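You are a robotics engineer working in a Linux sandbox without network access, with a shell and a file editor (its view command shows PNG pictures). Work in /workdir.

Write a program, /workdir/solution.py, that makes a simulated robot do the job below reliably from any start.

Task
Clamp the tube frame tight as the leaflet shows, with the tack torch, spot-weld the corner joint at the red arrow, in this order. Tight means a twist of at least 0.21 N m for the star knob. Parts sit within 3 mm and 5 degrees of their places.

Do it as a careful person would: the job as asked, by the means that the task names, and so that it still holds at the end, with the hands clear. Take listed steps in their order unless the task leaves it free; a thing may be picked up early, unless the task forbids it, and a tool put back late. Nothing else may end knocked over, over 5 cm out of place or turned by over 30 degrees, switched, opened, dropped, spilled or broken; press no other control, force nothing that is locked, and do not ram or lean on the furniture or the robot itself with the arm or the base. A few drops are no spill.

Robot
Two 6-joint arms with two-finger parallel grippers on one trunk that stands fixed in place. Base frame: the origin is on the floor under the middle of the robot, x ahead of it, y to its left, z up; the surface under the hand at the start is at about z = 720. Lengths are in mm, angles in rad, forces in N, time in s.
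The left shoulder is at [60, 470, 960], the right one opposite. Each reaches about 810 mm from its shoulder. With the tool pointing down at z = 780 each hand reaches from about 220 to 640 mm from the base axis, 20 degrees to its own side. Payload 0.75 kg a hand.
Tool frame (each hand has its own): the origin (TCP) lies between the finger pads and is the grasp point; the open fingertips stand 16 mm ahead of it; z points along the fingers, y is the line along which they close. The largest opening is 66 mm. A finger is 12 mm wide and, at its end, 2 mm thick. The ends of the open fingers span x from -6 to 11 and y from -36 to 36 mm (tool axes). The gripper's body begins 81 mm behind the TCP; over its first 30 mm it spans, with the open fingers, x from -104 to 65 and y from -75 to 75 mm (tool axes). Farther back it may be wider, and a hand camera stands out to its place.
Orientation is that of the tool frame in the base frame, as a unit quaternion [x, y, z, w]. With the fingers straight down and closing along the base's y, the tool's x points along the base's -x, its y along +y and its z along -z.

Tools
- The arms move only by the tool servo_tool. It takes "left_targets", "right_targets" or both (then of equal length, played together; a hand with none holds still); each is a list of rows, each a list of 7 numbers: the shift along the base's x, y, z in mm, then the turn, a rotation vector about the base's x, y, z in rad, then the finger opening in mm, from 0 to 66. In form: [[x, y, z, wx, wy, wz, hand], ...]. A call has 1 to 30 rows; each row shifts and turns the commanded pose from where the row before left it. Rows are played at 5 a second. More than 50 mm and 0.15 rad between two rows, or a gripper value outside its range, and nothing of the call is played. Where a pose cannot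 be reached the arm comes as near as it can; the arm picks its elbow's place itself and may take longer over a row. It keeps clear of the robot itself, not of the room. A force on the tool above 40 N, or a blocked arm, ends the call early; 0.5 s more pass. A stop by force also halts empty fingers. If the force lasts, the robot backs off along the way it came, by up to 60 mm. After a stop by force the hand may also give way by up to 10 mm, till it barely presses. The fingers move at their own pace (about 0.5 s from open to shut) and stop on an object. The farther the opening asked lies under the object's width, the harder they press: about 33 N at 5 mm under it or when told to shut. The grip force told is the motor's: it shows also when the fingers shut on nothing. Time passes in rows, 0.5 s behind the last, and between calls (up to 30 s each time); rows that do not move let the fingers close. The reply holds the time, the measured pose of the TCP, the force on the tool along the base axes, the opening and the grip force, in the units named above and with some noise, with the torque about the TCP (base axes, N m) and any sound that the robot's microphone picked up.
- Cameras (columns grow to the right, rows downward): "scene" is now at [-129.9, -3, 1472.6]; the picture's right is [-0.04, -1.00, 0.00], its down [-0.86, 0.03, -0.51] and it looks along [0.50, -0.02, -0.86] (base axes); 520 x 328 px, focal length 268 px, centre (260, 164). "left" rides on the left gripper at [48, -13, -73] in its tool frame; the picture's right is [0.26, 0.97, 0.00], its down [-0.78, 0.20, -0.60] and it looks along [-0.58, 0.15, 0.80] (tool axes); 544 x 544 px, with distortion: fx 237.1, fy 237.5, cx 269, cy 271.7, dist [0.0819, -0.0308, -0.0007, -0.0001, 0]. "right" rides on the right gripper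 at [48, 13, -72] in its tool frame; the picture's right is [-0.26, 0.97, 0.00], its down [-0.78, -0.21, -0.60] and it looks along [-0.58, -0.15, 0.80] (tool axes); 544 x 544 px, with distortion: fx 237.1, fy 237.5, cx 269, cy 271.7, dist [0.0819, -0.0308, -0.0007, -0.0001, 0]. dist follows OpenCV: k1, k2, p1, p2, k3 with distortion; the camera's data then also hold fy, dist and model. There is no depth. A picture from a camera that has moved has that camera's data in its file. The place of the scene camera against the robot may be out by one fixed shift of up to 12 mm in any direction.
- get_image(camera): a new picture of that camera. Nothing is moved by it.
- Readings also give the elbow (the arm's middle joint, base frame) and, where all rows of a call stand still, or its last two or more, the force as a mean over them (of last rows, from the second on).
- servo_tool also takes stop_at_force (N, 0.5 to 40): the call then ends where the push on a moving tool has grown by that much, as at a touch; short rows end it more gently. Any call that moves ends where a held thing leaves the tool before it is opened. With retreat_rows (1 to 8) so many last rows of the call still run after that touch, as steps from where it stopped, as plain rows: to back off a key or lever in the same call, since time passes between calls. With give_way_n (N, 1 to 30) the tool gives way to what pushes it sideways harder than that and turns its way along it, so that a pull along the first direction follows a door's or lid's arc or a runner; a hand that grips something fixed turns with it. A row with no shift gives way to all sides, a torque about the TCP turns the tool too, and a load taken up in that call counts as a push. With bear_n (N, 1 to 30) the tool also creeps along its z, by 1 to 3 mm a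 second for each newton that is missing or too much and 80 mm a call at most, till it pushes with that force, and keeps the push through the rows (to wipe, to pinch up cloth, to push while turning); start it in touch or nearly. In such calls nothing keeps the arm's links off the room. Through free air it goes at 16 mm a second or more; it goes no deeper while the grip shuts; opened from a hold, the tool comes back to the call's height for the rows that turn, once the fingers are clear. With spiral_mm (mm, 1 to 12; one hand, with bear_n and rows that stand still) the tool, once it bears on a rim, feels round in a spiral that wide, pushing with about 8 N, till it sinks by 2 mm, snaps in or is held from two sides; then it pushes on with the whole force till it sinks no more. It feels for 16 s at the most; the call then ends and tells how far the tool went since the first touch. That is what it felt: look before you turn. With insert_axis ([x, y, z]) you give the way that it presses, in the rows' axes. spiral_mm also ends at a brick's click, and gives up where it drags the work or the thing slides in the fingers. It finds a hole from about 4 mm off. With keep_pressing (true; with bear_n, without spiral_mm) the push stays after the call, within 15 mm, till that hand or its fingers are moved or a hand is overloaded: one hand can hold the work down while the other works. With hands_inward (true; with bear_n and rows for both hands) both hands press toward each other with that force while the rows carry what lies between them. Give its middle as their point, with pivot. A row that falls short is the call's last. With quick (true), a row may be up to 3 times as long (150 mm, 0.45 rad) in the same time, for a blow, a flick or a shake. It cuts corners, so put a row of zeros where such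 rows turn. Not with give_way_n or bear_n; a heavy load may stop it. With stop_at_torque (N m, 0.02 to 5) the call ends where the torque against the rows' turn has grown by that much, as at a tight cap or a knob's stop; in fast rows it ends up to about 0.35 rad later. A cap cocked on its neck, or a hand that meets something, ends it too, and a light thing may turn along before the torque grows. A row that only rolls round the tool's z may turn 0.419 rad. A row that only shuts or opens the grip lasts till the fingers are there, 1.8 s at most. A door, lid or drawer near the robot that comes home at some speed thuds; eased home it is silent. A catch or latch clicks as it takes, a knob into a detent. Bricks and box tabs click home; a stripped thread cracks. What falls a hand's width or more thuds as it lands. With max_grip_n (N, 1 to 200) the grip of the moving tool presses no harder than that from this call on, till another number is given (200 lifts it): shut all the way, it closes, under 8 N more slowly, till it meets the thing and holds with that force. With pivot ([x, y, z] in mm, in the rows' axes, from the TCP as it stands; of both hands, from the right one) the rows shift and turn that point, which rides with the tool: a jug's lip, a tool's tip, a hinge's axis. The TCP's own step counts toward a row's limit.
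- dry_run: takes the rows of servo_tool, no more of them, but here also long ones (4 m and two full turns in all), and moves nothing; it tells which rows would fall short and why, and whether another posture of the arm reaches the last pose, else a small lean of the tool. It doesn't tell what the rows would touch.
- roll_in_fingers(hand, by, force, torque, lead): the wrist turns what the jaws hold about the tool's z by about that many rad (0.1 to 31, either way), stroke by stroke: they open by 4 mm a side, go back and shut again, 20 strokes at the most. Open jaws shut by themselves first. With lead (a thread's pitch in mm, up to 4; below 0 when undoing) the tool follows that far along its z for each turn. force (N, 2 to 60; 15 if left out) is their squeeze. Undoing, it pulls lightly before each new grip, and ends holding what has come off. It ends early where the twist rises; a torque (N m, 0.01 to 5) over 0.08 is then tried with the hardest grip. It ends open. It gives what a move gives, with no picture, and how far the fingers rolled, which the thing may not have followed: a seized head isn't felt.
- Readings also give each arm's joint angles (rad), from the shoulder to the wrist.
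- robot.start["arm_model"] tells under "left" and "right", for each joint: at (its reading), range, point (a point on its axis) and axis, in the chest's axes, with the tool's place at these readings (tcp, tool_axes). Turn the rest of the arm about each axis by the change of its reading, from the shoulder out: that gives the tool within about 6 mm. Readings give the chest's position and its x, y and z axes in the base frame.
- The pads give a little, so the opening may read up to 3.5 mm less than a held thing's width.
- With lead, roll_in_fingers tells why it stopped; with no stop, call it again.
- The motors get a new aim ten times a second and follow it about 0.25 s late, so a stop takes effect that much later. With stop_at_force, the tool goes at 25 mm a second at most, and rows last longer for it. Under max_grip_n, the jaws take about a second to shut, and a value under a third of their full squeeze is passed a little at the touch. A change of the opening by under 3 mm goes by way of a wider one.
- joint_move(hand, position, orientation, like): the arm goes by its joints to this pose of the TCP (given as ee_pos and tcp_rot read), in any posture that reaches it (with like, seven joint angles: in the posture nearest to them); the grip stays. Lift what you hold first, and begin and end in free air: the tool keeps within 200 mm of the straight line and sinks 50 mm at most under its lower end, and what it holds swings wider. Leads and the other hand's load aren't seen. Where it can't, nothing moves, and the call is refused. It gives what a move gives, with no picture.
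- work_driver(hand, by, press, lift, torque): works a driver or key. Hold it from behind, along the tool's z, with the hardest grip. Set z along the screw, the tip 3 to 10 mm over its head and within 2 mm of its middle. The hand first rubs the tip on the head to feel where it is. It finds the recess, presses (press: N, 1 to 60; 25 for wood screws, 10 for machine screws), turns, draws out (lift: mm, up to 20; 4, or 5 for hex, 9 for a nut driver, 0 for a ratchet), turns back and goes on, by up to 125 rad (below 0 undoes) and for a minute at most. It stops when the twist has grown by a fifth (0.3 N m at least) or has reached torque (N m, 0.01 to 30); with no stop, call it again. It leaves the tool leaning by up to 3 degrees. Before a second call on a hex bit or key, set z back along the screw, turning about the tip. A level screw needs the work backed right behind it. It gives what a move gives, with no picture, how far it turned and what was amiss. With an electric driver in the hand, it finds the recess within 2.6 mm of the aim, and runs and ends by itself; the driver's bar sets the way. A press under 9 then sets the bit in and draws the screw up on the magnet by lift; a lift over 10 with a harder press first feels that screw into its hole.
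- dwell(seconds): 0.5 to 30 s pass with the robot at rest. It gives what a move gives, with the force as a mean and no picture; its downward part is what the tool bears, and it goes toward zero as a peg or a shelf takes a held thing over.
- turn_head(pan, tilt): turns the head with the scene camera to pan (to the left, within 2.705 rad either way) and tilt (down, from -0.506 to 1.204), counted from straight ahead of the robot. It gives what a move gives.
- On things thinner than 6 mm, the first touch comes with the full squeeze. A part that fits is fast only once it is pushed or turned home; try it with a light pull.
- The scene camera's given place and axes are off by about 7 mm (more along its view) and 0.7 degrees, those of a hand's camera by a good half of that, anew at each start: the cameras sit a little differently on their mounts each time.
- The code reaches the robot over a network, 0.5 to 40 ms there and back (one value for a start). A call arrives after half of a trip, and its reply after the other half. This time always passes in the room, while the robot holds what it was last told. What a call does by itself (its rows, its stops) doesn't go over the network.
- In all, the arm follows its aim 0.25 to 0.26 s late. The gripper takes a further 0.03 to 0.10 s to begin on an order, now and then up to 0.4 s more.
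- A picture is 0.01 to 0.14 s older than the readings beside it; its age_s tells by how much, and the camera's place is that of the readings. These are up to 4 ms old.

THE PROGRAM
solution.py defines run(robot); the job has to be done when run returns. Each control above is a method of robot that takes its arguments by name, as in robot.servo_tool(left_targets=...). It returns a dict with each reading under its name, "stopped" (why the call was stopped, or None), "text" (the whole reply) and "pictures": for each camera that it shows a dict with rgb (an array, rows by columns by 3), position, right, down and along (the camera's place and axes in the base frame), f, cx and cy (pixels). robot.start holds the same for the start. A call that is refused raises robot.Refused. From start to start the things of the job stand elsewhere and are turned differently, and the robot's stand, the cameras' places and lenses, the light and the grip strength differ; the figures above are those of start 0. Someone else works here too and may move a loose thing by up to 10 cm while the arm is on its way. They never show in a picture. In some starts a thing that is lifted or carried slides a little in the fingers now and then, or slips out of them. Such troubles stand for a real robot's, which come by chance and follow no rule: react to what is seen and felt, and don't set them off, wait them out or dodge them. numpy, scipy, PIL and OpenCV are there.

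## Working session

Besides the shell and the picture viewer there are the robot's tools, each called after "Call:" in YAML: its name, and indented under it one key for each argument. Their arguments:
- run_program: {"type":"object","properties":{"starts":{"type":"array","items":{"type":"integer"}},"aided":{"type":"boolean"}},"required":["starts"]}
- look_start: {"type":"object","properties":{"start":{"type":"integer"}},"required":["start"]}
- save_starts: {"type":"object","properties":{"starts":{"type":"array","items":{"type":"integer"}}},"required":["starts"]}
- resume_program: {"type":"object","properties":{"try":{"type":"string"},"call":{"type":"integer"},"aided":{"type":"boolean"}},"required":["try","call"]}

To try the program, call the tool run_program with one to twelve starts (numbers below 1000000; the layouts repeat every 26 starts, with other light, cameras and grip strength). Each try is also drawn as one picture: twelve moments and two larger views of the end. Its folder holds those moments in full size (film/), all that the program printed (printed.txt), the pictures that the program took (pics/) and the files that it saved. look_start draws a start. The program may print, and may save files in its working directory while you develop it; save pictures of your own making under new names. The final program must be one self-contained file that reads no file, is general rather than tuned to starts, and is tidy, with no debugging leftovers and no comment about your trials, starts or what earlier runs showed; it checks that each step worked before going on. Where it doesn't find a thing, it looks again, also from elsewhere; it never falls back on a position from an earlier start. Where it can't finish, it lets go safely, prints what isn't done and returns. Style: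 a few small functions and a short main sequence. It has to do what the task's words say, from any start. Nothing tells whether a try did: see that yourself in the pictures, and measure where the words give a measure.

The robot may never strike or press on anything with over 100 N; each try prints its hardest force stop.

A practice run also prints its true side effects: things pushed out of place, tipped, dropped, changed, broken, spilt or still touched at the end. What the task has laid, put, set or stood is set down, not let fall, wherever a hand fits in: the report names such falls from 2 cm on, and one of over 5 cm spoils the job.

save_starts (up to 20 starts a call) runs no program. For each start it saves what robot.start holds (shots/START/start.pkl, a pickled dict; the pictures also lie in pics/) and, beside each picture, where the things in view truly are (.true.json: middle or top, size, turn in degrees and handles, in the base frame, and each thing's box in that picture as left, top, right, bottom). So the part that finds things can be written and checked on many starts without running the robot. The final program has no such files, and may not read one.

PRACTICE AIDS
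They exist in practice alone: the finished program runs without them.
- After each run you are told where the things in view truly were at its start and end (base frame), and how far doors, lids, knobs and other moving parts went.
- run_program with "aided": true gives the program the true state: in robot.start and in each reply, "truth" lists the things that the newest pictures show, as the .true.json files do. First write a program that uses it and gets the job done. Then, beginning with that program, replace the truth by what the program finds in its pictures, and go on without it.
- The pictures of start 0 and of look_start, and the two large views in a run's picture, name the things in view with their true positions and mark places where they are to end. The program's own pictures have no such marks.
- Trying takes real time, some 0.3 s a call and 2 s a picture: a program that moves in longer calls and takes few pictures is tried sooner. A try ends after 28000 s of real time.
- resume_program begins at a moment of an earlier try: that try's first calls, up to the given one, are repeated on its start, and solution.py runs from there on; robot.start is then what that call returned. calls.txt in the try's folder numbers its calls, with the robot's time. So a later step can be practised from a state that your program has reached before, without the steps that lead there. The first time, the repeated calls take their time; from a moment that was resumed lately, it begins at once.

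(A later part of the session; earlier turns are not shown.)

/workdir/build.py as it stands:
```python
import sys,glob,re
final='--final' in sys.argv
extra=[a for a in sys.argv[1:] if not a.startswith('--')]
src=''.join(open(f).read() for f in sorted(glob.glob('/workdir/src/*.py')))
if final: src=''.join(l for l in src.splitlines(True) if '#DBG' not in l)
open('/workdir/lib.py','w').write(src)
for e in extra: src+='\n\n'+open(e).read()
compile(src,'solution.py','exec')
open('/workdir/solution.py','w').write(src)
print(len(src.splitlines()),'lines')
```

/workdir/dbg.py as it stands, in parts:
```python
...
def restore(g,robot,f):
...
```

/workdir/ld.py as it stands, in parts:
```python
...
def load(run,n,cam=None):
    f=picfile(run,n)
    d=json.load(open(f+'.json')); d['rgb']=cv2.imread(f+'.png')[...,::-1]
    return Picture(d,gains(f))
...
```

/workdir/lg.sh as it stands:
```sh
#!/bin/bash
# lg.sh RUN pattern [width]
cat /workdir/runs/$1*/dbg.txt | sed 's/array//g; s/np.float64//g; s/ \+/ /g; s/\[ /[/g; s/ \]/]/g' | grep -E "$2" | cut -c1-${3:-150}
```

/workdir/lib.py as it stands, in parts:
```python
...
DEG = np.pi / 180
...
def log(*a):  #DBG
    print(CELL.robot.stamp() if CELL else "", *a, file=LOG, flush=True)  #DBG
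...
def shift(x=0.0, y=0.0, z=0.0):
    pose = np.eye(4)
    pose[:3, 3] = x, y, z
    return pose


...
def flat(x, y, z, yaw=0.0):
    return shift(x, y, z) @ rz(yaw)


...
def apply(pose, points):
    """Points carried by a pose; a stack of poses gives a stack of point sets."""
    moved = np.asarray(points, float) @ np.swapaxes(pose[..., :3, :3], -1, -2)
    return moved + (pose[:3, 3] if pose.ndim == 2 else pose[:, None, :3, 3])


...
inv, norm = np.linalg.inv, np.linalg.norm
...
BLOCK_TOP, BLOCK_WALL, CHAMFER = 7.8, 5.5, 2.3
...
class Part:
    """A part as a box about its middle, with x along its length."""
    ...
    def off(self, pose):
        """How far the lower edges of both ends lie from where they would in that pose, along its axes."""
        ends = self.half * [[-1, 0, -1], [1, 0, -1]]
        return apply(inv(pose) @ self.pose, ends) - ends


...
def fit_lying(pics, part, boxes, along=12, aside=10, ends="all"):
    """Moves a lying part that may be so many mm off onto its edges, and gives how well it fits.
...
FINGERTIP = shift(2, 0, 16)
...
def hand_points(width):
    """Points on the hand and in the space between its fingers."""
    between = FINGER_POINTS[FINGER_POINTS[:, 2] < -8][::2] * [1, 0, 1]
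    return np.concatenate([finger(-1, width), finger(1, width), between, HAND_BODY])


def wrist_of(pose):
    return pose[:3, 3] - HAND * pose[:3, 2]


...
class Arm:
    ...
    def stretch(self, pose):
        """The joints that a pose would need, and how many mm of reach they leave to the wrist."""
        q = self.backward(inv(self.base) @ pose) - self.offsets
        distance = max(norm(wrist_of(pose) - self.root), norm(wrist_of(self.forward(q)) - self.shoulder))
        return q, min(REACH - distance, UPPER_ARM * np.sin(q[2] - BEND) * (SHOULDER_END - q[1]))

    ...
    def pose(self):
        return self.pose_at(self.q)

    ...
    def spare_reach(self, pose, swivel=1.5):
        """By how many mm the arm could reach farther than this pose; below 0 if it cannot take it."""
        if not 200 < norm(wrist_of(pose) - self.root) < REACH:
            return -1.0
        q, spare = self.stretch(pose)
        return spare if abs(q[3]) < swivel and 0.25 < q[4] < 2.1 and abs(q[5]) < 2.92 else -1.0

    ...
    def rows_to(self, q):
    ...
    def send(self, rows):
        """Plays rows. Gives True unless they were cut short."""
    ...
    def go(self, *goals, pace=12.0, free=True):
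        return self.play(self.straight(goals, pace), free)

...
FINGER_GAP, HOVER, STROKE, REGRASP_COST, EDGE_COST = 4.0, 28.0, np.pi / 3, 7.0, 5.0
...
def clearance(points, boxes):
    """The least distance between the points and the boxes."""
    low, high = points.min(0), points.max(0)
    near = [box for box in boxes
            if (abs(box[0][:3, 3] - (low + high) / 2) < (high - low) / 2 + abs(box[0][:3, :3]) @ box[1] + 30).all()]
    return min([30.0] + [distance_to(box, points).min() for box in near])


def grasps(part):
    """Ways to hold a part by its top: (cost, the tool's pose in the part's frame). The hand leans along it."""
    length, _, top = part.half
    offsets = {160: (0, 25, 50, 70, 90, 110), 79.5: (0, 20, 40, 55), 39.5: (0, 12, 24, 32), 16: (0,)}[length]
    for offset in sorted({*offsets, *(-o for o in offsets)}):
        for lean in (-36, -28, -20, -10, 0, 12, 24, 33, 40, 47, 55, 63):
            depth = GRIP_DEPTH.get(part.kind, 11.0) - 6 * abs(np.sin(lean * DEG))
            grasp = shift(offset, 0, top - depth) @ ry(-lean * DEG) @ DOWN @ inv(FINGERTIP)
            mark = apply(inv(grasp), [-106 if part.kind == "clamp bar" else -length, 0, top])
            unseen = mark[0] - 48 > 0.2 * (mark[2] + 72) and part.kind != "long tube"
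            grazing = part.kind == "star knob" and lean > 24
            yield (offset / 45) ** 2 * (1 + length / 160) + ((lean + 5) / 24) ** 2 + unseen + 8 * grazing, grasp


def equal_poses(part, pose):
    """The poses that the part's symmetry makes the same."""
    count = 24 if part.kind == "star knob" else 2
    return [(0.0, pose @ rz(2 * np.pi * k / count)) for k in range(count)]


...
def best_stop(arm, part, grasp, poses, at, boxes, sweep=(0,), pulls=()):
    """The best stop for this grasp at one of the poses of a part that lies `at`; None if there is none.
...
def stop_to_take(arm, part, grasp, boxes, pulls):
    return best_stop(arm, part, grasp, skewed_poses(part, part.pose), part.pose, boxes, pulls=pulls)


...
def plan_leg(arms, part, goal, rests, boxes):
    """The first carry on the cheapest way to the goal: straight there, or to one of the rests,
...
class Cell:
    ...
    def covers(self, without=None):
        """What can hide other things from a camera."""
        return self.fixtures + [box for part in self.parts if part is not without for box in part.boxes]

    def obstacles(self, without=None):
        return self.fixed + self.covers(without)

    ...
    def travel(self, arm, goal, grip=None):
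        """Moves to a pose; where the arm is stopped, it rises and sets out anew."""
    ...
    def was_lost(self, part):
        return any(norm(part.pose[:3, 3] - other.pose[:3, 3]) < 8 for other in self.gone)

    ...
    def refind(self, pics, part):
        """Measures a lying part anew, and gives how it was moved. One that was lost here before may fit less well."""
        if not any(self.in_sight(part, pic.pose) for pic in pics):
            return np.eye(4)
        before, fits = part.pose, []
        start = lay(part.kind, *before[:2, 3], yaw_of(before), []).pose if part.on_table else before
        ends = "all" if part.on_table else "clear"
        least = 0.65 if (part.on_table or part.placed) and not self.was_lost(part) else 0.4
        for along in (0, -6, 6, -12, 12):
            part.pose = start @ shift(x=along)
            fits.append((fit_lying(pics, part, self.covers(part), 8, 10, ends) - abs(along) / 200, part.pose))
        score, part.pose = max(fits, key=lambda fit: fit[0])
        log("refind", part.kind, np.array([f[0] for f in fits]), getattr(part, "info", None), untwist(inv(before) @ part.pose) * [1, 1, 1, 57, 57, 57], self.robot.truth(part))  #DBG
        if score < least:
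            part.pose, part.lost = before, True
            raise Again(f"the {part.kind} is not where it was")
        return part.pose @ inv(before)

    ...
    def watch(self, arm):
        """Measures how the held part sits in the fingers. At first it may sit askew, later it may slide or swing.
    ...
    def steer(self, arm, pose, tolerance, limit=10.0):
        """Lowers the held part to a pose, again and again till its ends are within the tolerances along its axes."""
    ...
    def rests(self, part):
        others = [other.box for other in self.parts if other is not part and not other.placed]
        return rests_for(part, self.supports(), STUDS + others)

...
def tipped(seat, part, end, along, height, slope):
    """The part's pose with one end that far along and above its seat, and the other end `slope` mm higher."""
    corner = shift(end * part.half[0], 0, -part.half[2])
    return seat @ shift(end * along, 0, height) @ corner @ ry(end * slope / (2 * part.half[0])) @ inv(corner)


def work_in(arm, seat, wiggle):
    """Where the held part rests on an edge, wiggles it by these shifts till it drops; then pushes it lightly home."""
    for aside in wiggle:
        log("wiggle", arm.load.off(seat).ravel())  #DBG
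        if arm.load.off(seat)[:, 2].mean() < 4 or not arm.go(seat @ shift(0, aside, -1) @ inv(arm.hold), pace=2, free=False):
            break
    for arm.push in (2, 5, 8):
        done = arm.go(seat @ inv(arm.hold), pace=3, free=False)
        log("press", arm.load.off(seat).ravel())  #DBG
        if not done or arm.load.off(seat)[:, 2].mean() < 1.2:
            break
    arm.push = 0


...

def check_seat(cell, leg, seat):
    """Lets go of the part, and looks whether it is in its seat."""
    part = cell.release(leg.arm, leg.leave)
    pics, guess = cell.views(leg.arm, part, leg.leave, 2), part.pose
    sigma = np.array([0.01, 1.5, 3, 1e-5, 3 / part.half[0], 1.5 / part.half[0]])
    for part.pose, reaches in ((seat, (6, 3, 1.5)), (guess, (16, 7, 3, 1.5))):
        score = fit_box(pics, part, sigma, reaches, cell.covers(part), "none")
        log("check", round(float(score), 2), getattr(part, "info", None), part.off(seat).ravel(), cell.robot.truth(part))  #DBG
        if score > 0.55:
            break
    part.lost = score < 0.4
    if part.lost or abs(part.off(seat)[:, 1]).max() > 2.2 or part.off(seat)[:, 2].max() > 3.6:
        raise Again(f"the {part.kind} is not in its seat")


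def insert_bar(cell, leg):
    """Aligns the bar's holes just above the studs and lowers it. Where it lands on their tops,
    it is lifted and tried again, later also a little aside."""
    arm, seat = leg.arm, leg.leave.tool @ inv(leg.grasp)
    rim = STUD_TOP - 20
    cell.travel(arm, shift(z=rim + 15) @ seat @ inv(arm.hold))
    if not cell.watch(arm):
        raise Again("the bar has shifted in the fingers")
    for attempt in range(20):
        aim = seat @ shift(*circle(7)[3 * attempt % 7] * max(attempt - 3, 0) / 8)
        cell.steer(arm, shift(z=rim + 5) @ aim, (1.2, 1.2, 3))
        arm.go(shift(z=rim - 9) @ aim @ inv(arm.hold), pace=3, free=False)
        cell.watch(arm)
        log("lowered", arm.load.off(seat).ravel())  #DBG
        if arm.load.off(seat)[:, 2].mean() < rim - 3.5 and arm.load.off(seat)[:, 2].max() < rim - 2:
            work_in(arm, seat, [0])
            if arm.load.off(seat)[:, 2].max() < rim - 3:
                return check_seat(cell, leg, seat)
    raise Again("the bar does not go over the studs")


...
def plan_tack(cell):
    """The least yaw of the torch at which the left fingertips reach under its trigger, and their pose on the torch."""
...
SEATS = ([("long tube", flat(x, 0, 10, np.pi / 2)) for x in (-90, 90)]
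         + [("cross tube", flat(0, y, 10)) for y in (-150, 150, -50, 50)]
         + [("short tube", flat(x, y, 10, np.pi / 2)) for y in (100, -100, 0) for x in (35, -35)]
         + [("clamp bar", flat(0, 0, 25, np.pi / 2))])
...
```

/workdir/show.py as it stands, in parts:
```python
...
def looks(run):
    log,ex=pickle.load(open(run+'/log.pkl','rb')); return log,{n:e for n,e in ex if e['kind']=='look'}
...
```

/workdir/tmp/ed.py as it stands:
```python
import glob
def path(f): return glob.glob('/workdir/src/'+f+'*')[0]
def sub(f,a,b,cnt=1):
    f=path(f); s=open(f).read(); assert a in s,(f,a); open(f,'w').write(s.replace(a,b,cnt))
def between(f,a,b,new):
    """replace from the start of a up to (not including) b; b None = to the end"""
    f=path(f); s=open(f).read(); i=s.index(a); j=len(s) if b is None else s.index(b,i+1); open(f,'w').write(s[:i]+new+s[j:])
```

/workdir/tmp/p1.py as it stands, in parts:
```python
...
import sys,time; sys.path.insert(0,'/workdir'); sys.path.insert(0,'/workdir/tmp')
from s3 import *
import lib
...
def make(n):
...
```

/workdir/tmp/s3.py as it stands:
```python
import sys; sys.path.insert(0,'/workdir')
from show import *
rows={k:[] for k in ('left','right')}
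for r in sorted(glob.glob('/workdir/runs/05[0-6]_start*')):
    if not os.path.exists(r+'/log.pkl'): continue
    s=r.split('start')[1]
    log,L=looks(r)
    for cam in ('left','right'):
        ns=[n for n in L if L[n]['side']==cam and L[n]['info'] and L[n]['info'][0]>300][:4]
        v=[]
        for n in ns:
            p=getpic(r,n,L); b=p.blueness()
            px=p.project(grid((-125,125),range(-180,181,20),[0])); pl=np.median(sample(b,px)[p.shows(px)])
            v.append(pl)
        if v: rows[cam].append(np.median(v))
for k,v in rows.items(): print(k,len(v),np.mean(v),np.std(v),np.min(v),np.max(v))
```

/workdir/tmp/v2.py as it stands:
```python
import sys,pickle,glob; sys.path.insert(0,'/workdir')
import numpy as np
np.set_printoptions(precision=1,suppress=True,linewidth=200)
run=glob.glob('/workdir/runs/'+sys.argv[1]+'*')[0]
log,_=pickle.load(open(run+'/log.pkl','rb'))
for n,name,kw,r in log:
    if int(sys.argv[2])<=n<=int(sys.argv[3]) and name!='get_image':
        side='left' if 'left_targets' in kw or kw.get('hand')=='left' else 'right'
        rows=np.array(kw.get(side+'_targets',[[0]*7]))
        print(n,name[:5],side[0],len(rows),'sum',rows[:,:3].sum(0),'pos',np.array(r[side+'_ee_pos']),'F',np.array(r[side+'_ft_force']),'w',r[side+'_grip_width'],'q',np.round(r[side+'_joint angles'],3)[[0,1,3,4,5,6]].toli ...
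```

View /workdir/tmp/a.png

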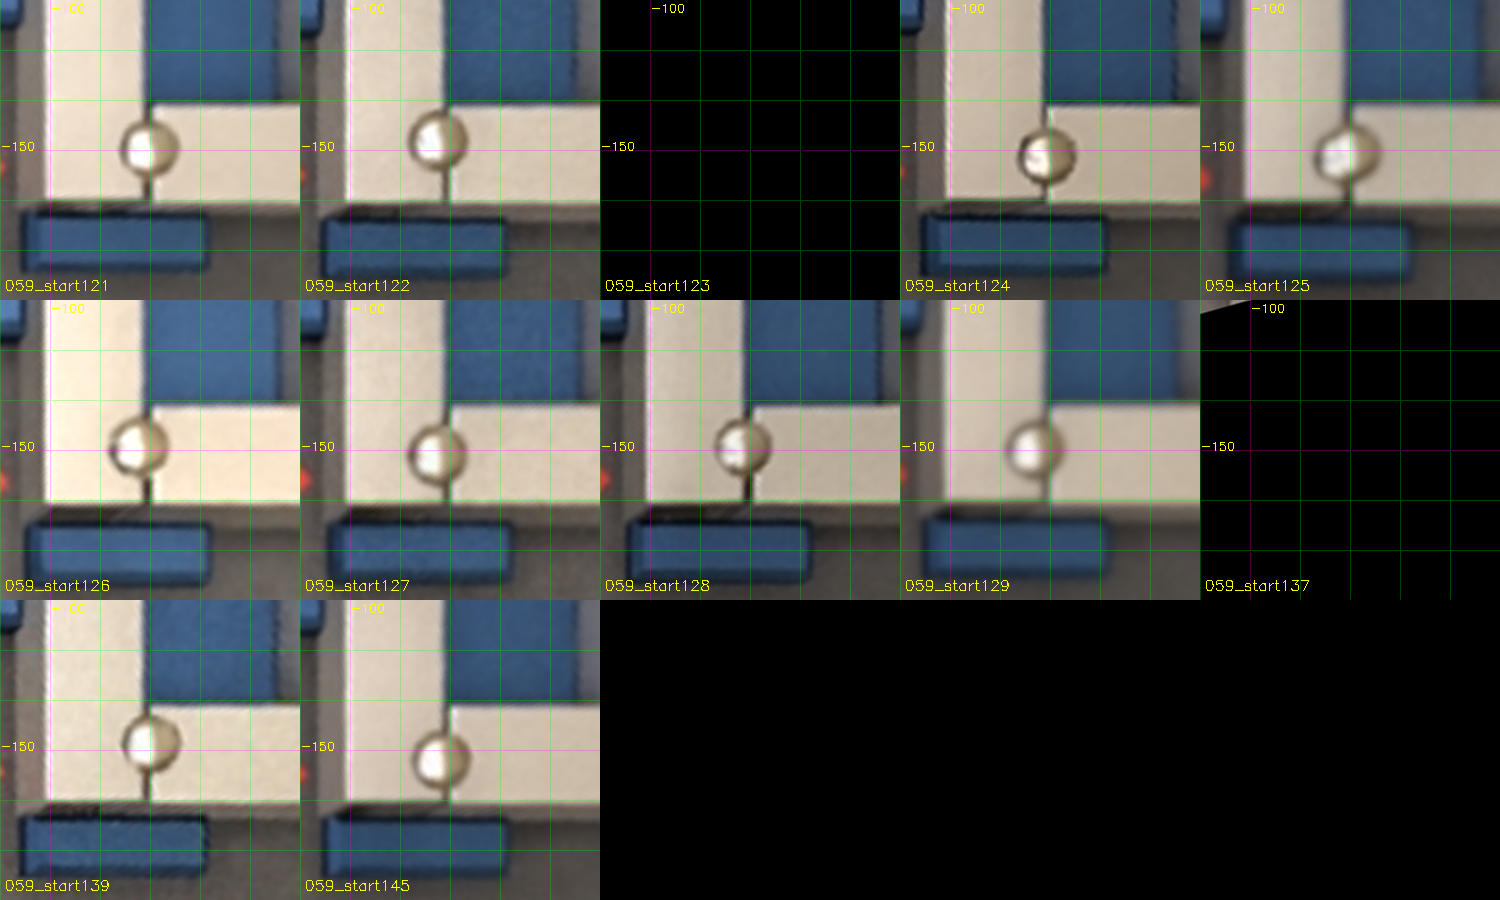

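```bash
cd /workdir && ./lg.sh 059_start123 '.' 190 | awk '/AGAIN/{f=1} f' | grep -v survey | head -14; cat > tmp/s8.py <<'E'
import sys,time; sys.path.insert(0,'/workdir')
from show import *
import lib, dbg
run='/workdir/runs/059_start137'
class R:
    start={}
    def stamp(s): return ''
cell=dbg.restore(vars(lib),R(),run+'/state_81.pkl'); lib.LOG=sys.stdout
for a in cell.arms: a.base=a.fitted_base; print(a.side,a.root,a.offsets)
part=[p for p in cell.parts if p.kind=='long tube' and not p.placed][0]; goal=SEATS[1][1]; boxes=cell.obstacles(part)
print([r[:3,3].round() for r in cell.rests(part)])
for arm in cell.arms:
  for cost,g in grasps(part):
    take=stop_to_take(arm,part,g,boxes,[]); leave=best_stop(arm,part,g,equal_poses(part,goal),goal,boxes)
    rs=[best_stop(arm,part,g,equal_poses(part,r),r,boxes) for r in cell.rests(part)] if take or leave else []
    sp=max(arm.spare_reach(p@g) for _,p in equal_poses(part,goal))
    if leave or sp>0 or (take and any(rs)): print(arm.side,(g@FINGERTIP)[0,3].round(),(np.arcsin(g[0,2])/DEG).round(),'take',take and round(take.cost,1),'leave',leave and round(leave.cost,1),round(sp,1),[r and round(r.cost,1) for r in rs])
E
python3 tmp/s8.py | cut -c1-150 | awk 'NR<4 || /leave [0-9]/ || /^right/'
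```

```text
[119 196s] AGAIN the long tube is not in its seat
[121 202s] LEG long tube [-90. 0.] from [-94. -0. 12.] right s 0.0 lean -10.0 cost [1.78 0.51 1.18] True
[125 212s] refind long tube [0.44 0.41 0.41 0.46 0.64] (507, 423, 16, 8) [3.6 -1.25 -2.74 -0. 0.42 -0.15] T-err [-3.11 3.64 -3.41] yaw 0.2 tilt 27/0.1
[125 212s] take ((1.4), ([0., 0., 28.]), None)
[127 215s] refind long tube [0.17 0.14 0.14 0.11 0.11] (250, 243, 8, 1) [-0.15 0.71 -0. -0. -0. 0.15] T-err [-3.83 3.48 -3.41] yaw 0.3 tilt 27/0.1
[127 215s] AGAIN the long tube is not where it was
[133 227s] found 2 long tube [-95.4 -7.55 16.5] 1.81 False False T-err [-5.4 -7.55 3.5] yaw 0.2 tilt 27/0.1
[133 227s] LEG long tube [-90. 0.] from [-95. -8. 17.] right s 0.0 lean -10.0 cost [1.43 0.17 1.18] True
[137 241s] refind long tube [0.41 0.32 0.41 0.29 0.29] (521, 457, 20, 5) [8.01 -2.23 -6.17 -0. -0.14 -0.02] T-err [-3.19 0.47 -2.66] yaw 0.2 tilt 27/0.2
[137 241s] take ((1.0), ([0., 0., 28.]), None)
[139 243s] refind long tube [0.17 0.14 0.14 0.11 0.11] (164, 162, 8, 1) [1.13 0.88 -0. 0. -0. 0.09] T-err [-4.08 1.6 -2.65] yaw 0.2 tilt 27/0.2
[139 243s] AGAIN the long tube is not where it was
[145 255s] found 2 long tube [-95.43 -7.52 16.58] 1.85 False False T-err [-5.43 -7.52 3.58] yaw 0.2 tilt 27/0.1
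[145 255s] LEG long tube [-90. 0.] from [-95. -8. 17.] right s 0.0 lean -10.0 cost [1.43 0.16 1.18] True
left [-456.9   480.58  228.23] [-0.02 -0.   -0.    0.01 -0.    0.01]
right [-457.22 -460.65  227.85] [ 0.01  0.   -0.01 -0.    0.    0.03]
[array([-58.,   0.,  18.]), array([-58., -50.,  18.]), array([-58.,  50.,  18.]), array([ -58., -100.,   18.]), array([-58., 100.,  18.]), array([-163
```

```bash
cd /workdir && cat > tmp/s8.py <<'E'
import sys,time; sys.path.insert(0,'/workdir')
from show import *
import lib, dbg
run='/workdir/runs/059_start137'
class R:
    start={}
    def stamp(s): return ''
cell=dbg.restore(vars(lib),R(),run+'/state_81.pkl'); lib.LOG=sys.stdout
for a in cell.arms: a.base=a.fitted_base; print(a.side,a.root,a.offsets*1000)
part=[p for p in cell.parts if p.kind=='long tube' and not p.placed][0]; goal=SEATS[1][1]; boxes=cell.obstacles(part)
for arm in cell.arms:
  for cost,g in grasps(part):
    for _,p in equal_poses(part,goal):
      t=p@g; q,sp=arm.stretch(t)
      if sp>-12:
        print(arm.side,(g@FINGERTIP)[0,3].round(),(np.arcsin(g[0,2])/DEG).round(),'spare %.1f %.1f'%(sp,arm.stretch(shift(z=HOVER)@t)[1]),q,'room %.1f'%clearance(apply(t,hand_points(28)),boxes), 'd %.0f'%norm(wrist_of(t)-arm.root))
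E
python3 tmp/s8.py; python3 - <<'E'
import pickle
s=pickle.load(open('/workdir/shots/7/start.pkl','rb')); print(s['arm_model']['right']['range'])
E
grep -h "LEG long tube \[90" runs/059*/dbg.txt runs/05[23]*/dbg.txt | sed 's/  */ /g' | cut -c1-120 | grep -E "lean -?[3-6][0-9]"
```

```text
left [-456.9   480.58  228.23] [-22.98  -0.55  -0.22  11.07  -4.38   6.36]
right [-457.22 -460.65  227.85] [ 9.97  3.99 -6.93 -2.35  1.83 28.7 ]
left -110.0 33.0 spare -7.1 -5.3 [ 0.44  1.33  0.4   0.55  1.21 -1.29] room 6.0 d 604
left -110.0 40.0 spare -7.2 -0.8 [ 0.41  1.28  0.55  0.71  1.12 -1.44] room 6.0 d 597
left -110.0 47.0 spare -6.9 1.7 [ 0.38  1.27  0.64  0.87  1.08 -1.58] room 6.0 d 591
left -110.0 55.0 spare -9.7 0.5 [ 0.35  1.28  0.69  1.06  1.08 -1.74] room 6.0 d 587
left -90.0 40.0 spare -8.6 -5.8 [ 0.44  1.36  0.4   0.68  1.16 -1.36] room 6.0 d 605
left -90.0 47.0 spare -11.0 -5.0 [ 0.41  1.33  0.51  0.85  1.1  -1.5 ] room 6.0 d 599
left -70.0 47.0 spare -10.4 -7.6 [ 0.44  1.39  0.4   0.82  1.12 -1.43] room 6.0 d 607
left 90.0 -36.0 spare -9.9 -8.6 [0.45 1.35 0.4  0.6  1.18 1.83] room 6.0 d 608
left 110.0 -36.0 spare -7.7 -2.6 [0.42 1.3  0.48 0.62 1.16 1.78] room 6.0 d 600
left 110.0 -28.0 spare -11.4 -10.8 [0.46 1.32 0.4  0.45 1.24 1.91] room 6.0 d 609
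right -110.0 24.0 spare -10.2 -10.0 [ 0.45  1.3   0.4   0.39  1.27 -1.23] room 6.0 d 608
right -110.0 33.0 spare -4.0 2.1 [ 0.4   1.25  0.56  0.58  1.15 -1.38] room 6.0 d 596
right -110.0 40.0 spare -0.9 7.6 [ 0.37  1.22  0.67  0.74  1.09 -1.53] room 6.0 d 589
right -110.0 47.0 spare -0.6 9.7 [ 0.34  1.22  0.74  0.91  1.07 -1.67] room 6.0 d 584
right -110.0 55.0 spare -4.3 7.5 [ 0.31  1.24  0.77  1.09  1.08 -1.82] room 6.0 d 581
right -110.0 63.0 spare -11.6 1.0 [ 0.28  1.28  0.78  1.25  1.12 -1.94] room 6.0 d 581
right -90.0 33.0 spare -7.1 -5.7 [ 0.43  1.33  0.4   0.56  1.2  -1.31] room 6.0 d 605
right -90.0 40.0 spare -7.0 -0.6 [ 0.4   1.28  0.55  0.72  1.12 -1.46] room 6.0 d 597
right -90.0 47.0 spare -6.6 2.1 [ 0.37  1.26  0.64  0.89  1.07 -1.6 ] room 6.0 d 591
right -90.0 55.0 spare -9.3 1.1 [ 0.34  1.28  0.69  1.07  1.07 -1.76] room 6.0 d 588
right -70.0 40.0 spare -8.6 -5.7 [ 0.43  1.35  0.4   0.69  1.15 -1.38] room 6.0 d 605
right -70.0 47.0 spare -10.8 -4.8 [ 0.4   1.33  0.51  0.86  1.1  -1.52] room 6.0 d 599
right -50.0 47.0 spare -10.4 -7.5 [ 0.43  1.38  0.4   0.83  1.11 -1.46] room 6.0 d 607
right 70.0 -36.0 spare -10.2 -8.9 [0.45 1.34 0.4  0.61 1.17 1.81] room 6.0 d 608
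right 90.0 -36.0 spare -7.5 -2.4 [0.42 1.3  0.48 0.63 1.15 1.76] room 6.0 d 600
right 90.0 -28.0 spare -11.7 -11.1 [0.45 1.32 0.4  0.46 1.23 1.88] room 6.0 d 610
right 110.0 -36.0 spare -1.9 5.6 [0.38 1.23 0.63 0.65 1.11 1.68] room 6.0 d 592
right 110.0 -28.0 spare -5.9 -2.6 [0.42 1.29 0.45 0.47 1.22 1.84] room 6.0 d 601
[[-3.05433, 3.05433], [-1.81514, 1.22173], [0.0, 0.0], [0.03491, 3.10669], [-3.05433, 3.05433], [-1.8326, 2.19911], [-3.05433, 3.05433]]
[107 204s] LEG long tube [90. 0.] from [-163. 80. -2.] right s 25.0 lean -36.0 cost [8.31 0.72 3.02] True
[116 214s] LEG long tube [90. 0.] from [-58. 100. 18.] right s 70.0 lean -36.0 cost [22.96 3.97 5.97] True
[120 219s] LEG long tube [90. 0.] from [-163. 80. -2.] right s 70.0 lean -36.0 cost [18.39 0.72 4.65] True
[98 190s] LEG long tube [90. 0.] from [-165. 0. -2.] right s 25.0 lean -36.0 cost [7.33 0.45 2.31] True
[113 213s] LEG long tube [90. 0.] from [-58. 100. 18.] right s 70.0 lean -36.0 cost [21.13 3.97 4.14] True
[147 256s] LEG long tube [90. 0.] from [-165. 80. -2.] right s 25.0 lean -36.0 cost [7.73 0.46 2.7 ] True
[97 185s] LEG long tube [90. 0.] from [-165. 80. -2.] right s -110.0 lean 40.0 cost [38.79 0.66 7.2 ] True
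[116 207s] LEG long tube [90. 0.] from [-58. 100. 18.] right s 70.0 lean -36.0 cost [22.88 3.97 5.89] True
[161 281s] LEG long tube [90. 0.] from [-165. 80. -2.] right s 70.0 lean -36.0 cost [17.5 0.47 4.02] True
```

```bash
cd /workdir/tmp && sed -i 's/^from s3 import \*/from show import */' p1.py && cat > e6.py <<'E'
from ed import *
sub('e_','160: (0, 25, 50, 70, 90, 110)','160: (0, 25, 50, 70, 90, 110, 125, 140)')
between('g_','def work_in(','def check_seat(','''def work_in(arm, seat, aim, wiggle):
    """Where the held part rests on an edge, wiggles it sideways about its aim till it drops; then pushes it lightly home."""
    for aside in wiggle:
        log("wiggle", arm.load.off(seat).ravel())  #DBG
        if arm.load.off(seat)[:, 2].mean() < 4 or not arm.go(aim @ shift(y=aside) @ inv(arm.hold), pace=2, free=False):
            break
    for arm.push in (2, 5, 8):
        done = arm.send(arm.rows_to(arm.target))
        log("press", arm.load.off(seat).ravel())  #DBG
        if not done or arm.load.off(seat)[:, 2].mean() < 1.2:
            break
    arm.push = 0


def insert_tube(cell, leg):
    """Dips one end between the neighbours, slides it up to one of them, and lowers the other end."""
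    arm, seat = leg.arm, leg.leave.tool @ inv(leg.grasp)
    tube = arm.load
    rim = BLOCK_TOP if tube.kind == "long tube" else 20.0
    end = max((-1, 1), key=lambda end: min(arm.spare_reach(tipped(seat, tube, end, 0, rim, 10) @ leg.grasp), 25))
    for attempt in range(4):
        inside, against = -6 - attempt, 3.5 + attempt
        if attempt:
            arm.go(shift(z=rim + 10) @ seat @ inv(arm.hold), pace=5)
        cell.travel(arm, shift(z=rim + 20) @ seat @ shift(x=18) @ inv(arm.hold))
        cell.watch(arm)
        cell.steer(arm, tipped(seat, tube, end, inside, rim + 8, 10), (2.5, 1.5, 4.0))
        steps = [(inside, rim - 8, 10), (against, rim - 8, 10), (against, rim - 9, 0)] + [(0, -1, 0)] * (rim > 10)
        aims = [tipped(seat, tube, end, *step) for step in steps]
        arm.go(*(aim @ inv(arm.hold) for aim in aims), pace=3, free=False)
        back = -np.sign(tube.off(seat)[:, 1].mean())
        work_in(arm, seat, aims[-1], back * np.array([3, 6, -3, -6]))
        cell.watch(arm)
        log("in?", tube.off(seat).ravel())  #DBG
        if tube.off(seat)[:, 2].mean() < 3.5 and tube.off(seat)[:, 2].max() < 6.5:
            break
    check_seat(cell, leg, seat)


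''')
sub('g_','work_in(arm, seat, [0])','work_in(arm, seat, shift(z=-1) @ seat, [0])')
sub('f_','''        ends = "all" if part.on_table else "clear"
        least = 0.65 if (part.on_table or part.placed) and not self.was_lost(part) else 0.4
        for along in (0, -6, 6, -12, 12):
            part.pose = start @ shift(x=along)
            fits.append((fit_lying(pics, part, self.covers(part), 8, 10, ends) - abs(along) / 200, part.pose))
''','''        least = 0.65 if (part.on_table or part.placed) and not self.was_lost(part) else 0.4
        tries = [(along, "all" if part.on_table else "clear", abs(along) / 200) for along in (0, -6, 6, -12, 12)]
        for along, ends, doubt in tries + [(0, "none", 0.3)] * self.was_lost(part):
            part.pose = start @ shift(x=along)
            fits.append((fit_lying(pics, part, self.covers(part), 8, 10, ends) - doubt, part.pose))
''')
E
python3 e6.py; cd ..; python3 build.py; cat > tmp/p2.py <<'E'
"""whole-job plan with pessimistic calibration"""
import sys; sys.path.insert(0,'/workdir/tmp')
from p1 import *
for n in map(int,sys.argv[1:]):
    cell,J=make(n); out=[]
    for a in cell.arms: a.base=a.fitted_base=shift(-3,0,2)@cell.base; a.offsets=np.array([0,-.012,0,0,0,0.])
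    for kind,goal in SEATS:
        c=[p for p in cell.parts if p.kind==kind and not p.placed]
        if not c: c=[Part(kind,flat(-100,-300,-2))]; cell.parts+=c
        c.sort(key=lambda part: norm(part.pose[:2, 3] - goal[:2, 3]))
        for p in c:
            plan=plan_leg(cell.arms,p,goal,cell.rests(p),cell.obstacles(p))
            if plan: break
        out.append('%s%.0f'%(kind[0],plan[0].cost) if plan else 'NOPLAN '+kind+str(goal[:2,3])+str(p.pose[:2,3])); p.pose,p.placed=goal,True
    try: out.append('tack %.0f'%(plan_tack(type('C',(),dict(joint=np.array([-80,-150,20.]),left=cell.left)))[0]/DEG))
    except Failed as e: out.append(str(e))
    print(n,J[:2],' '.join(out),flush=True)
E
(timeout 550 python3 tmp/p2.py 7 17 9 15 18 20 0 6 14 19 25 3 5 > tmp/o1.txt 2>&1 &  timeout 550 python3 tmp/p2.py 13 16 2 12 23 24 10 1 4 8 11 21 22 > tmp/o2.txt 2>&1; wait); cat tmp/o1.txt tmp/o2.txt
```

```text
1911 lines
7 [515 -10] l2 l57 c15 c2 c15 c4 s13 s12 s7 s3 s21 s3 c7 s10 s5 tack 26
17 [ 515 -110] l6 l24 c15 c4 c17 c15 s28 s3 s3 s4 s12 s6 c21 s4 s0 tack 59
9 [515 -60] l4 l37 c15 c3 c13 c8 s13 s5 s5 s3 s9 s2 c22 s12 s6 tack 40
15 [515 -60] l4 l36 c15 c3 c13 c8 s28 s13 s3 s3 s9 s2 c22 s12 s1 tack 40
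18 [515 -60] l5 l37 c16 c3 c13 c8 s15 s5 s3 s3 s15 s3 c25 s3 s1 tack 40
20 [ 465 -110] l4 l15 c14 c2 c10 c11 s19 s5 s4 s3 s1 s1 c20 s2 s3 tack 45
0 [465 -60] l5 l17 c14 c2 c11 c9 s11 s7 s5 s3 s3 s2 c7 s5 s4 tack 27
6 [465 -60] l3 l17 c14 c2 c11 c5 s14 s17 s3 s3 s3 s1 c7 s5 s4 tack 27
14 [465 -60] l2 l17 c14 c2 c11 c5 s12 s7 s3 s4 s7 s4 c7 s5 s0 tack 27
13 [415  40] l1 l2 c14 c2 c3 c2 s13 s11 s3 s3 s3 s5 c4 s9 s1 tack 26
16 [415  40] l1 l3 c14 c2 c3 c2 s11 s12 s3 s3 s3 s16 c4 s10 s0 tack 26
2 [465  40] l1 l6 c14 c2 c5 c2 s14 s12 s3 s3 s15 s5 c4 s9 s1 tack 26
12 [465  40] l1 l9 c14 c2 c5 c2 s25 s9 s8 s3 s11 s2 c4 s9 s1 tack 26
23 [465  40] l2 l7 c14 c2 c5 c2 s12 s11 s3 s3 s13 s14 c4 s10 s1 tack 26
24 [465  40] l5 l6 c14 c2 c5 c2 s12 s11 s5 s3 s12 s4 c4 s9 s1 tack 26
10 [465 -10] l2 l16 c14 c2 c12 c2 s12 s8 s3 s3 s3 s9 c5 s1 s1 tack 26
1 [415 -10] l1 l5 c14 c2 c9 c2 s10 s3 s3 s4 s9 s16 c4 s11 s1 tack 26
4 [415 -10] l1 l5 c24 c2 c6 c2 s17 s6 s6 s3 s2 s4 c4 s11 s0 tack 26
8 [415 -10] l7 l5 c14 c2 c9 c2 s11 s10 s3 s5 s3 s4 c4 s7 s1 tack 26
```

```bash
cd /workdir && ./lg.sh 059_start124 '.' 150 | awk '/LEG star/{f=1} f' | grep -vE 'steer|watch|survey' | awk '/twist/{t=t" "$4; next} {if(t!="")print "   twist",t; t=""; print}' | head -70 | cut -c1-220
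```

```text
[615 1031s] LEG star knob [0. 100.] from [-57. -323. -2.] right s 0.0 lean 12.0 cost [2.01 0.24 0.76] True
[617 1037s] refind star knob [0.84 0.81 0.81 -0.06 -0.06] (24, 24, 0, 0) [-0.42 0.24 -0. 0. -0. 0.] T-err [-1.42 1.24 -0.] yaw 39.0 tilt 0/0.0
[617 1037s] take ((0.2), ([0., 0., 28.]), None)
[619 1039s] refind star knob [0.84 0.81 0.81 -0.06 -0.06] (24, 24, 0, 0) [0.67 0.02 -0. -0. -0. 0.] T-err [-0.75 1.27 -0.] yaw 39.0 tilt 0/0.0
[622 1042s] gripped 30.7 [-2.56 0.79 -0.21] 32.9
[629 1052s] set on [0.52 0.94 1.07] T-err [-0.3 1.03 1.07] yaw 40.1 tilt 0/0.2
[631 1057s] pulled [-0.51 0.02 -0.13] T-err [-0.51 1.56 0.34] yaw 41.2 tilt 0/0.3
[634 1060s] TURN right lean 24.0 half 59.99999999999999
[636 1064s] refind star knob [0.84 0.81 0.81 -0.06 0.44] (24, 12, 0, 0) [-0.22 -0.58 -0. 0. -0. 0.] T-err [-0.22 -0.58 -0.] yaw 27.0 tilt 0/0.0
[643 1075s] regrip 30.2 [-0.8 0.41 0.37]
   twist  0.06
[647 1086s] regrip 30.4 [2.19 0.13 -0.66]
   twist  -0.02
[651 1098s] regrip 30.2 [0.34 1.59 0.59]
   twist  -0.01
[655 1109s] regrip 30.2 [-0.61 -0.19 -2.1]
   twist  0.01
[659 1121s] regrip 30.4 [-2.27 -1.14 -0.51]
   twist  0.05
[664 1133s] regrip 30.2 [-0.14 -0.67 -0.45]
   twist  -0.02
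[668 1144s] regrip 30.4 [-0.27 2.03 -0.59]
   twist  0.08
[672 1155s] regrip 30.4 [0.82 1.41 0.05]
   twist  0.04
[676 1167s] regrip 30.4 [0.15 -0.37 -0.38]
   twist  0.1
[680 1178s] regrip 30.2 [-1.33 0.92 -1.55]
   twist  0.07
[684 1188s] regrip 30.4 [-0.47 0.86 -0.63]
   twist  -0.01
[688 1199s] regrip 30.2 [-1.33 0.87 -1.19]
   twist  0.08
[692 1210s] regrip 30.5 [0.56 1.09 -1.47]
   twist  0.08
[696 1222s] regrip 30.4 [-0.85 1.04 -0.99]
   twist  0.07
[700 1233s] regrip 30.4 [0.56 0.77 0.51]
   twist  0.04
[705 1246s] regrip 30.2 [-0.69 -1.14 -0.81]
   twist  -0.09 -0.02 -0.09 -0.19 -0.21 -0.18 -0.13 0.11
[715 1258s] TURN right lean 12.0 half 29.999999999999996
[717 1263s] refind star knob [0.84 0.81 0.81 -0.06 -0.06] (24, 24, 0, 0) [-0.36 -0.17 -0. -0. -0. 0.] T-err [-0.13 -0.37 0.33] yaw 17.0 tilt 0/0.0
[726 1273s] regrip 30.2 [-0.99 0.21 -0.33]
   twist  -0.07 -0.11 -0.12 -0.08 -0.06 -0.06 -0.11 -0.06 -0.07 -0.06 -0.11 -0.03
[741 1287s] regrip 30.4 [-0.24 2.56 -1.87]
   twist  -0.0 -0.05 -0.02 -0.1 -0.0 -0.06 -0.02 -0.03 -0.01 -0.03 -0.03 -0.08
[760 1308s] AGAIN the knob is not tight yet
[762 1312s] TURN right lean 24.0 half 59.99999999999999
[764 1318s] refind star knob [0.84 0.81 0.81 0.78 0.78] (24, 24, 0, 0) [-0.71 -0.17 -0. -0. -0. 0.] T-err [-0.38 -0.63 -0.] yaw -42.0 tilt 0/0.0
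[771 1329s] regrip 30.4 [-1.64 0.18 -2.24]
   twist  -0.04 -0.07 -0.01 0.06 0.24
[778 1338s] TURN right lean 12.0 half 29.999999999999996
[780 1342s] refind star knob [0.84 0.81 0.81 -0.06 -0.06] (24, 24, 0, 0) [-0.72 -0.11 -0. -0. -0. 0.] T-err [-0.43 -0.59 -0.] yaw 27.0 tilt 0/0.0
[790 1355s] AGAIN the knob is not tight yet
[792 1360s] TURN right lean 24.0 half 59.99999999999999
[794 1366s] refind star knob [0.84 0.81 0.81 0.78 0.78] (24, 24, 0, 0) [-0.89 -0.12 -0. -0. -0. 0.] T-err [-0.54 -0.72 -0.] yaw 27.0 tilt 0/0.0
[803 1379s] regrip 31.1 [-0.8 0.89 -1.4]
   twist  0.18
[806 1382s] TURN right lean 12.0 half 29.999999999999996
[808 1387s] refind star knob [0.84 0.81 0.81 0.78 -0.06] (24, 24, 0, 0) [-0.66 -0.08 -0. -0. -0. 0.] T-err [-0.4 -0.52 -0.] yaw 27.0 tilt 0/0.0
[821 1404s] AGAIN the knob is not tight yet
[823 1408s] TURN right lean 24.0 half 59.99999999999999
[825 1414s] refind star knob [0.84 0.81 0.81 0.78 0.78] (24, 24, 0, 0) [-0.91 -0.08 -0. -0. -0. 0.] T-err [-0.59 -0.7 -0.] yaw 27.0 tilt 0/0.0
[833 1425s] regrip 31.2 [-0.29 -0.36 0.33]
   twist  0.32
[836 1429s] TURN right lean 12.0 half 29.999999999999996
[838 1434s] refind star knob [0.84 0.81 0.81 0.78 -0.06] (24, 24, 0, 0) [-0.69 -0.17 -0. -0. -0. -0.] T-err [-0.36 -0.61 -0.] yaw 28.0 tilt 0/0.0
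[851 1450s] AGAIN the knob is not tight yet
[853 1454s] TURN right lean 24.0 half 59.99999999999999
```

```bash
cd /workdir && python3 tmp/v2.py 059_start124 754 761 | cut -c1-200; python3 tmp/v2.py 059_start124 781 791 | cut -c1-200;  python3 tmp/v2.py 059_start124 809 821 | cut -c1-200; python3 - <<'E'
import sys; sys.path.insert(0,'/workdir')
from show import *
log,L=looks('/workdir/runs/059_start124')
print([ (n,L[n]['tool'][:3,3].round(1), L[n]['tool'][:3,2].round(2)) for n in L if 778<n<790])
E
./lg.sh 059_start124 '.' 150 | awk '/^\[851/{f=1} f' | grep -E 'TURN|AGAIN|regrip|LEG|CHECK' | head -30
```

```text
754 servo r 1 sum [0. 0. 0.] pos [466.  -19.1 779.1] F [-0.1 -1.4  1.3] w 46.4 q [0.881, 1.07, 0.759, -0.143, 1.194, 0.609] 
755 servo r 13 sum [-0.3 -2.4 -4.8] pos [464.5 -20.7 778.4] F [2.5 3.  5. ] w 46.4 q [0.806, 1.051, 0.798, 0.105, 1.166, -0.611] 
756 servo r 5 sum [-0.2 -0.9 -1.4] pos [463.1 -23.1 774. ] F [-9.7 -9.3  3.9] w 46.4 q [0.805, 1.058, 0.796, 0.106, 1.175, -0.609] 
757 servo r 5 sum [0.8 0.7 1.6] pos [465.6 -21.1 777.6] F [-1.1 -1.   4.7] w 46.4 q [0.805, 1.052, 0.796, 0.105, 1.164, -0.602] 
758 servo r 5 sum [-1.  -0.8 -1.1] pos [462.9 -23.8 777.7] F [-6.6 -6.3  3.6] w 46.4 q [0.805, 1.051, 0.799, 0.105, 1.182, -0.609] 
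759 servo r 1 sum [0. 0. 0.] pos [462.9 -23.8 777.6] F [-6.2 -6.4  3.2] w 46.4 q [0.805, 1.051, 0.799, 0.105, 1.182, -0.609] 
760 servo r 6 sum [-0.4 -1.3 50.4] pos [459.5 -28.7 797.5] F [-1.2  0.1 -6.7] w 46.4 q [0.805, 1.021, 0.785, 0.098, 1.253, -0.6] 
761 servo r 20 sum [-102.9 -516.3  123.1] pos [ 363.5 -536.   945.7] F [12.2 -0.9  0.2] w 66.0 q [-0.215, -0.059, 2.033, 0.0, 1.203, -0.272] 
781 servo r 8 sum [ 34.5  20.7 -83. ] pos [466.1 -20.  808.1] F [-16.  -16.5   1.9] w 46.0 q [0.843, 0.979, 0.838, -0.021, 1.161, 0.0] 
783 servo r 10 sum [  0.6   0.3 -15.3] pos [466.7 -19.3 793.5] F [-17.  -16.4   1.8] w 46.0 q [0.805, 1.03, 0.785, 0.106, 1.187, -0.611] 
784 servo r 1 sum [0. 0. 0.] pos [467.  -19.3 793.1] F [-17.3 -16.2   1.6] w 46.0 q [0.805, 1.033, 0.784, 0.106, 1.187, -0.611] 
785 servo r 3 sum [ -2.4  -2.8 -19.2] pos [465.4 -21.2 778.9] F [1.4 1.1 4.1] w 46.0 q [0.803, 1.056, 0.782, 0.106, 1.18, -0.611] 
786 servo r 5 sum [0.6 0.7 0.4] pos [464.9 -21.3 776.4] F [1.1 1.1 4.6] w 46.0 q [0.805, 1.051, 0.805, 0.105, 1.157, -0.613] 
787 servo r 5 sum [-2.  -2.2 -2.9] pos [464.5 -24.2 776. ] F [3.3 3.9 3.7] w 46.0 q [0.801, 1.056, 0.792, 0.108, 1.182, -0.609] 
788 servo r 5 sum [-0.   1.3  0.3] pos [466.4 -22.3 777.6] F [3.7 2.5 3.5] w 46.0 q [0.801, 1.056, 0.787, 0.106, 1.175, -0.609] 
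789 servo r 1 sum [0. 0. 0.] pos [466.3 -22.3 777.3] F [2.3 2.5 3.5] w 46.0 q [0.801, 1.058, 0.787, 0.106, 1.173, -0.609] 
790 servo r 5 sum [ 3.9  2.4 56. ] pos [464.9 -22.8 802.5] F [11.1 11.7 -6.2] w 46.0 q [0.801, 1.019, 0.777, 0.106, 1.229, -0.604] 
791 servo r 20 sum [-109.2 -520.5  117.6] pos [ 361.7 -537.3  947.1] F [11.5 -2.3 -0.1] w 66.0 q [-0.218, -0.056, 2.025, -0.003, 1.223, -0.274] 
809 servo r 8 sum [ 37.1  20.8 -78.1] pos [466.  -18.9 809.4] F [-16.  -17.1   1.4] w 46.0 q [0.846, 0.981, 0.827, -0.026, 1.168, 0.012] 
811 servo r 10 sum [  0.2  -0.8 -17.1] pos [467.  -20.5 791.4] F [-17.2 -15.8   1.8] w 46.0 q [0.803, 1.033, 0.787, 0.105, 1.187, -0.614] 
812 servo r 2 sum [-1.6 -1.  -2.3] pos [466.1 -21.6 790.4] F [-11.4 -12.    1.7] w 46.0 q [0.803, 1.035, 0.785, 0.106, 1.192, -0.614] 
813 servo r 2 sum [-1.4 -0.7 -2.1] pos [465.9 -21.8 789.8] F [-2.1 -0.4  2.7] w 46.0 q [0.803, 1.035, 0.789, 0.106, 1.192, -0.611] 
814 servo r 2 sum [-0.9 -0.1 -1. ] pos [465.6 -22.  789.3] F [-5.9 -6.4  2.5] w 46.0 q [0.803, 1.035, 0.789, 0.106, 1.192, -0.609] 
815 servo r 1 sum [0. 0. 0.] pos [465.5 -22.5 789.1] F [-2.8 -3.4  2.5] w 46.0 q [0.803, 1.035, 0.791, 0.106, 1.192, -0.609] 
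816 servo r 3 sum [ -2.   -1.5 -17. ] pos [463.4 -24.1 772.9] F [3.8 2.6 4.4] w 46.0 q [0.803, 1.058, 0.801, 0.106, 1.171, -0.609] 
817 servo r 5 sum [-0.3  0.3  0.6] pos [462.1 -24.6 773.5] F [-1.  -2.1  4. ] w 46.0 q [0.805, 1.052, 0.81, 0.106, 1.171, -0.604] 
818 servo r 5 sum [-0.5 -0.4 -1.3] pos [461.4 -24.4 770.3] F [-5.9 -6.4  3.4] w 46.0 q [0.805, 1.066, 0.792, 0.108, 1.182, -0.609] 
819 servo r 5 sum [1.3 1.  2.8] pos [463.5 -23.6 774.8] F [3.1 2.6 4.3] w 46.0 q [0.803, 1.051, 0.806, 0.108, 1.166, -0.607] 
820 servo r 1 sum [0. 0. 0.] pos [463.4 -23.7 774.5] F [2.8 4.  3.2] w 46.0 q [0.803, 1.051, 0.808, 0.108, 1.166, -0.607] 
821 servo r 5 sum [-1.3 -2.5 46.7] pos [458.9 -28.7 795.1] F [12.5 12.5 -5.8] w 46.0 q [0.803, 1.016, 0.808, 0.103, 1.232, -0.597] 
[(780, array([-38.6,  73.1, 139.3]), array([ 0.15,  0.15, -0.98])), (782, array([-2.3, 96.3, 79. ]), array([ 0.15,  0.15, -0.98]))]
[851 1450s] AGAIN the knob is not tight yet
[853 1454s] TURN right lean 24.0 half 59.99999999999999
[863 1472s] regrip 31.2 [-0.68 0.8 0.2]
[866 1476s] TURN right lean 12.0 half 29.999999999999996
[881 1497s] AGAIN the knob is not tight yet
[883 1501s] TURN right lean 24.0 half 59.99999999999999
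[894 1519s] regrip 31.2 [-0.96 -1.37 0.04]
[897 1523s] TURN right lean 12.0 half 29.999999999999996
[912 1544s] AGAIN the knob is not tight yet
[914 1548s] TURN right lean 24.0 half 59.99999999999999
[924 1566s] regrip 31.2 [-1.48 0.25 -0.9]
[927 1570s] TURN right lean 12.0 half 29.999999999999996
[935 1582s] regrip 31.2 [-1.68 0.98 -2.27]
[943 1590s] CHECKPOINT 943 t 1589.9
[943 1590s] LEG star knob [0. -100.] from [-118. -425. -2.] right s 0.0 lean -20.0 cost [2.82 1.91 0.13] True
[977 1646s] TURN right lean 0.0 half 75.0
[985 1663s] regrip 31.0 [-0.45 0.19 -0.99]
[989 1676s] regrip 31.0 [0.83 -0.34 1.31]
[993 1688s] regrip 30.9 [0.31 -1.01 0.7]
[997 1701s] regrip 30.9 [0.21 1.52 -0.96]
[1001 1714s] regrip 30.9 [-0.17 -2.01 1.33]
[1005 1726s] regrip 30.8 [0.67 -0.41 -0.78]
[1009 1739s] regrip 30.7 [-0.46 0.78 0.96]
[1013 1752s] regrip 30.5 [-0.35 0.01 0.8]
[1017 1765s] regrip 30.5 [0.34 -0.14 0.01]
[1021 1778s] regrip 30.4 [-0.5 0.77 -1.24]
[1025 1791s] regrip 30.2 [-0.33 -0.51 -0.61]
[1029 1803s] regrip 30.2 [0.23 2.07 -2.43]
[1033 1816s] regrip 30.2 [-0.16 0.04 1.05]
[1046 1835s] regrip 30.2 [0.28 -2.06 2.15]
```

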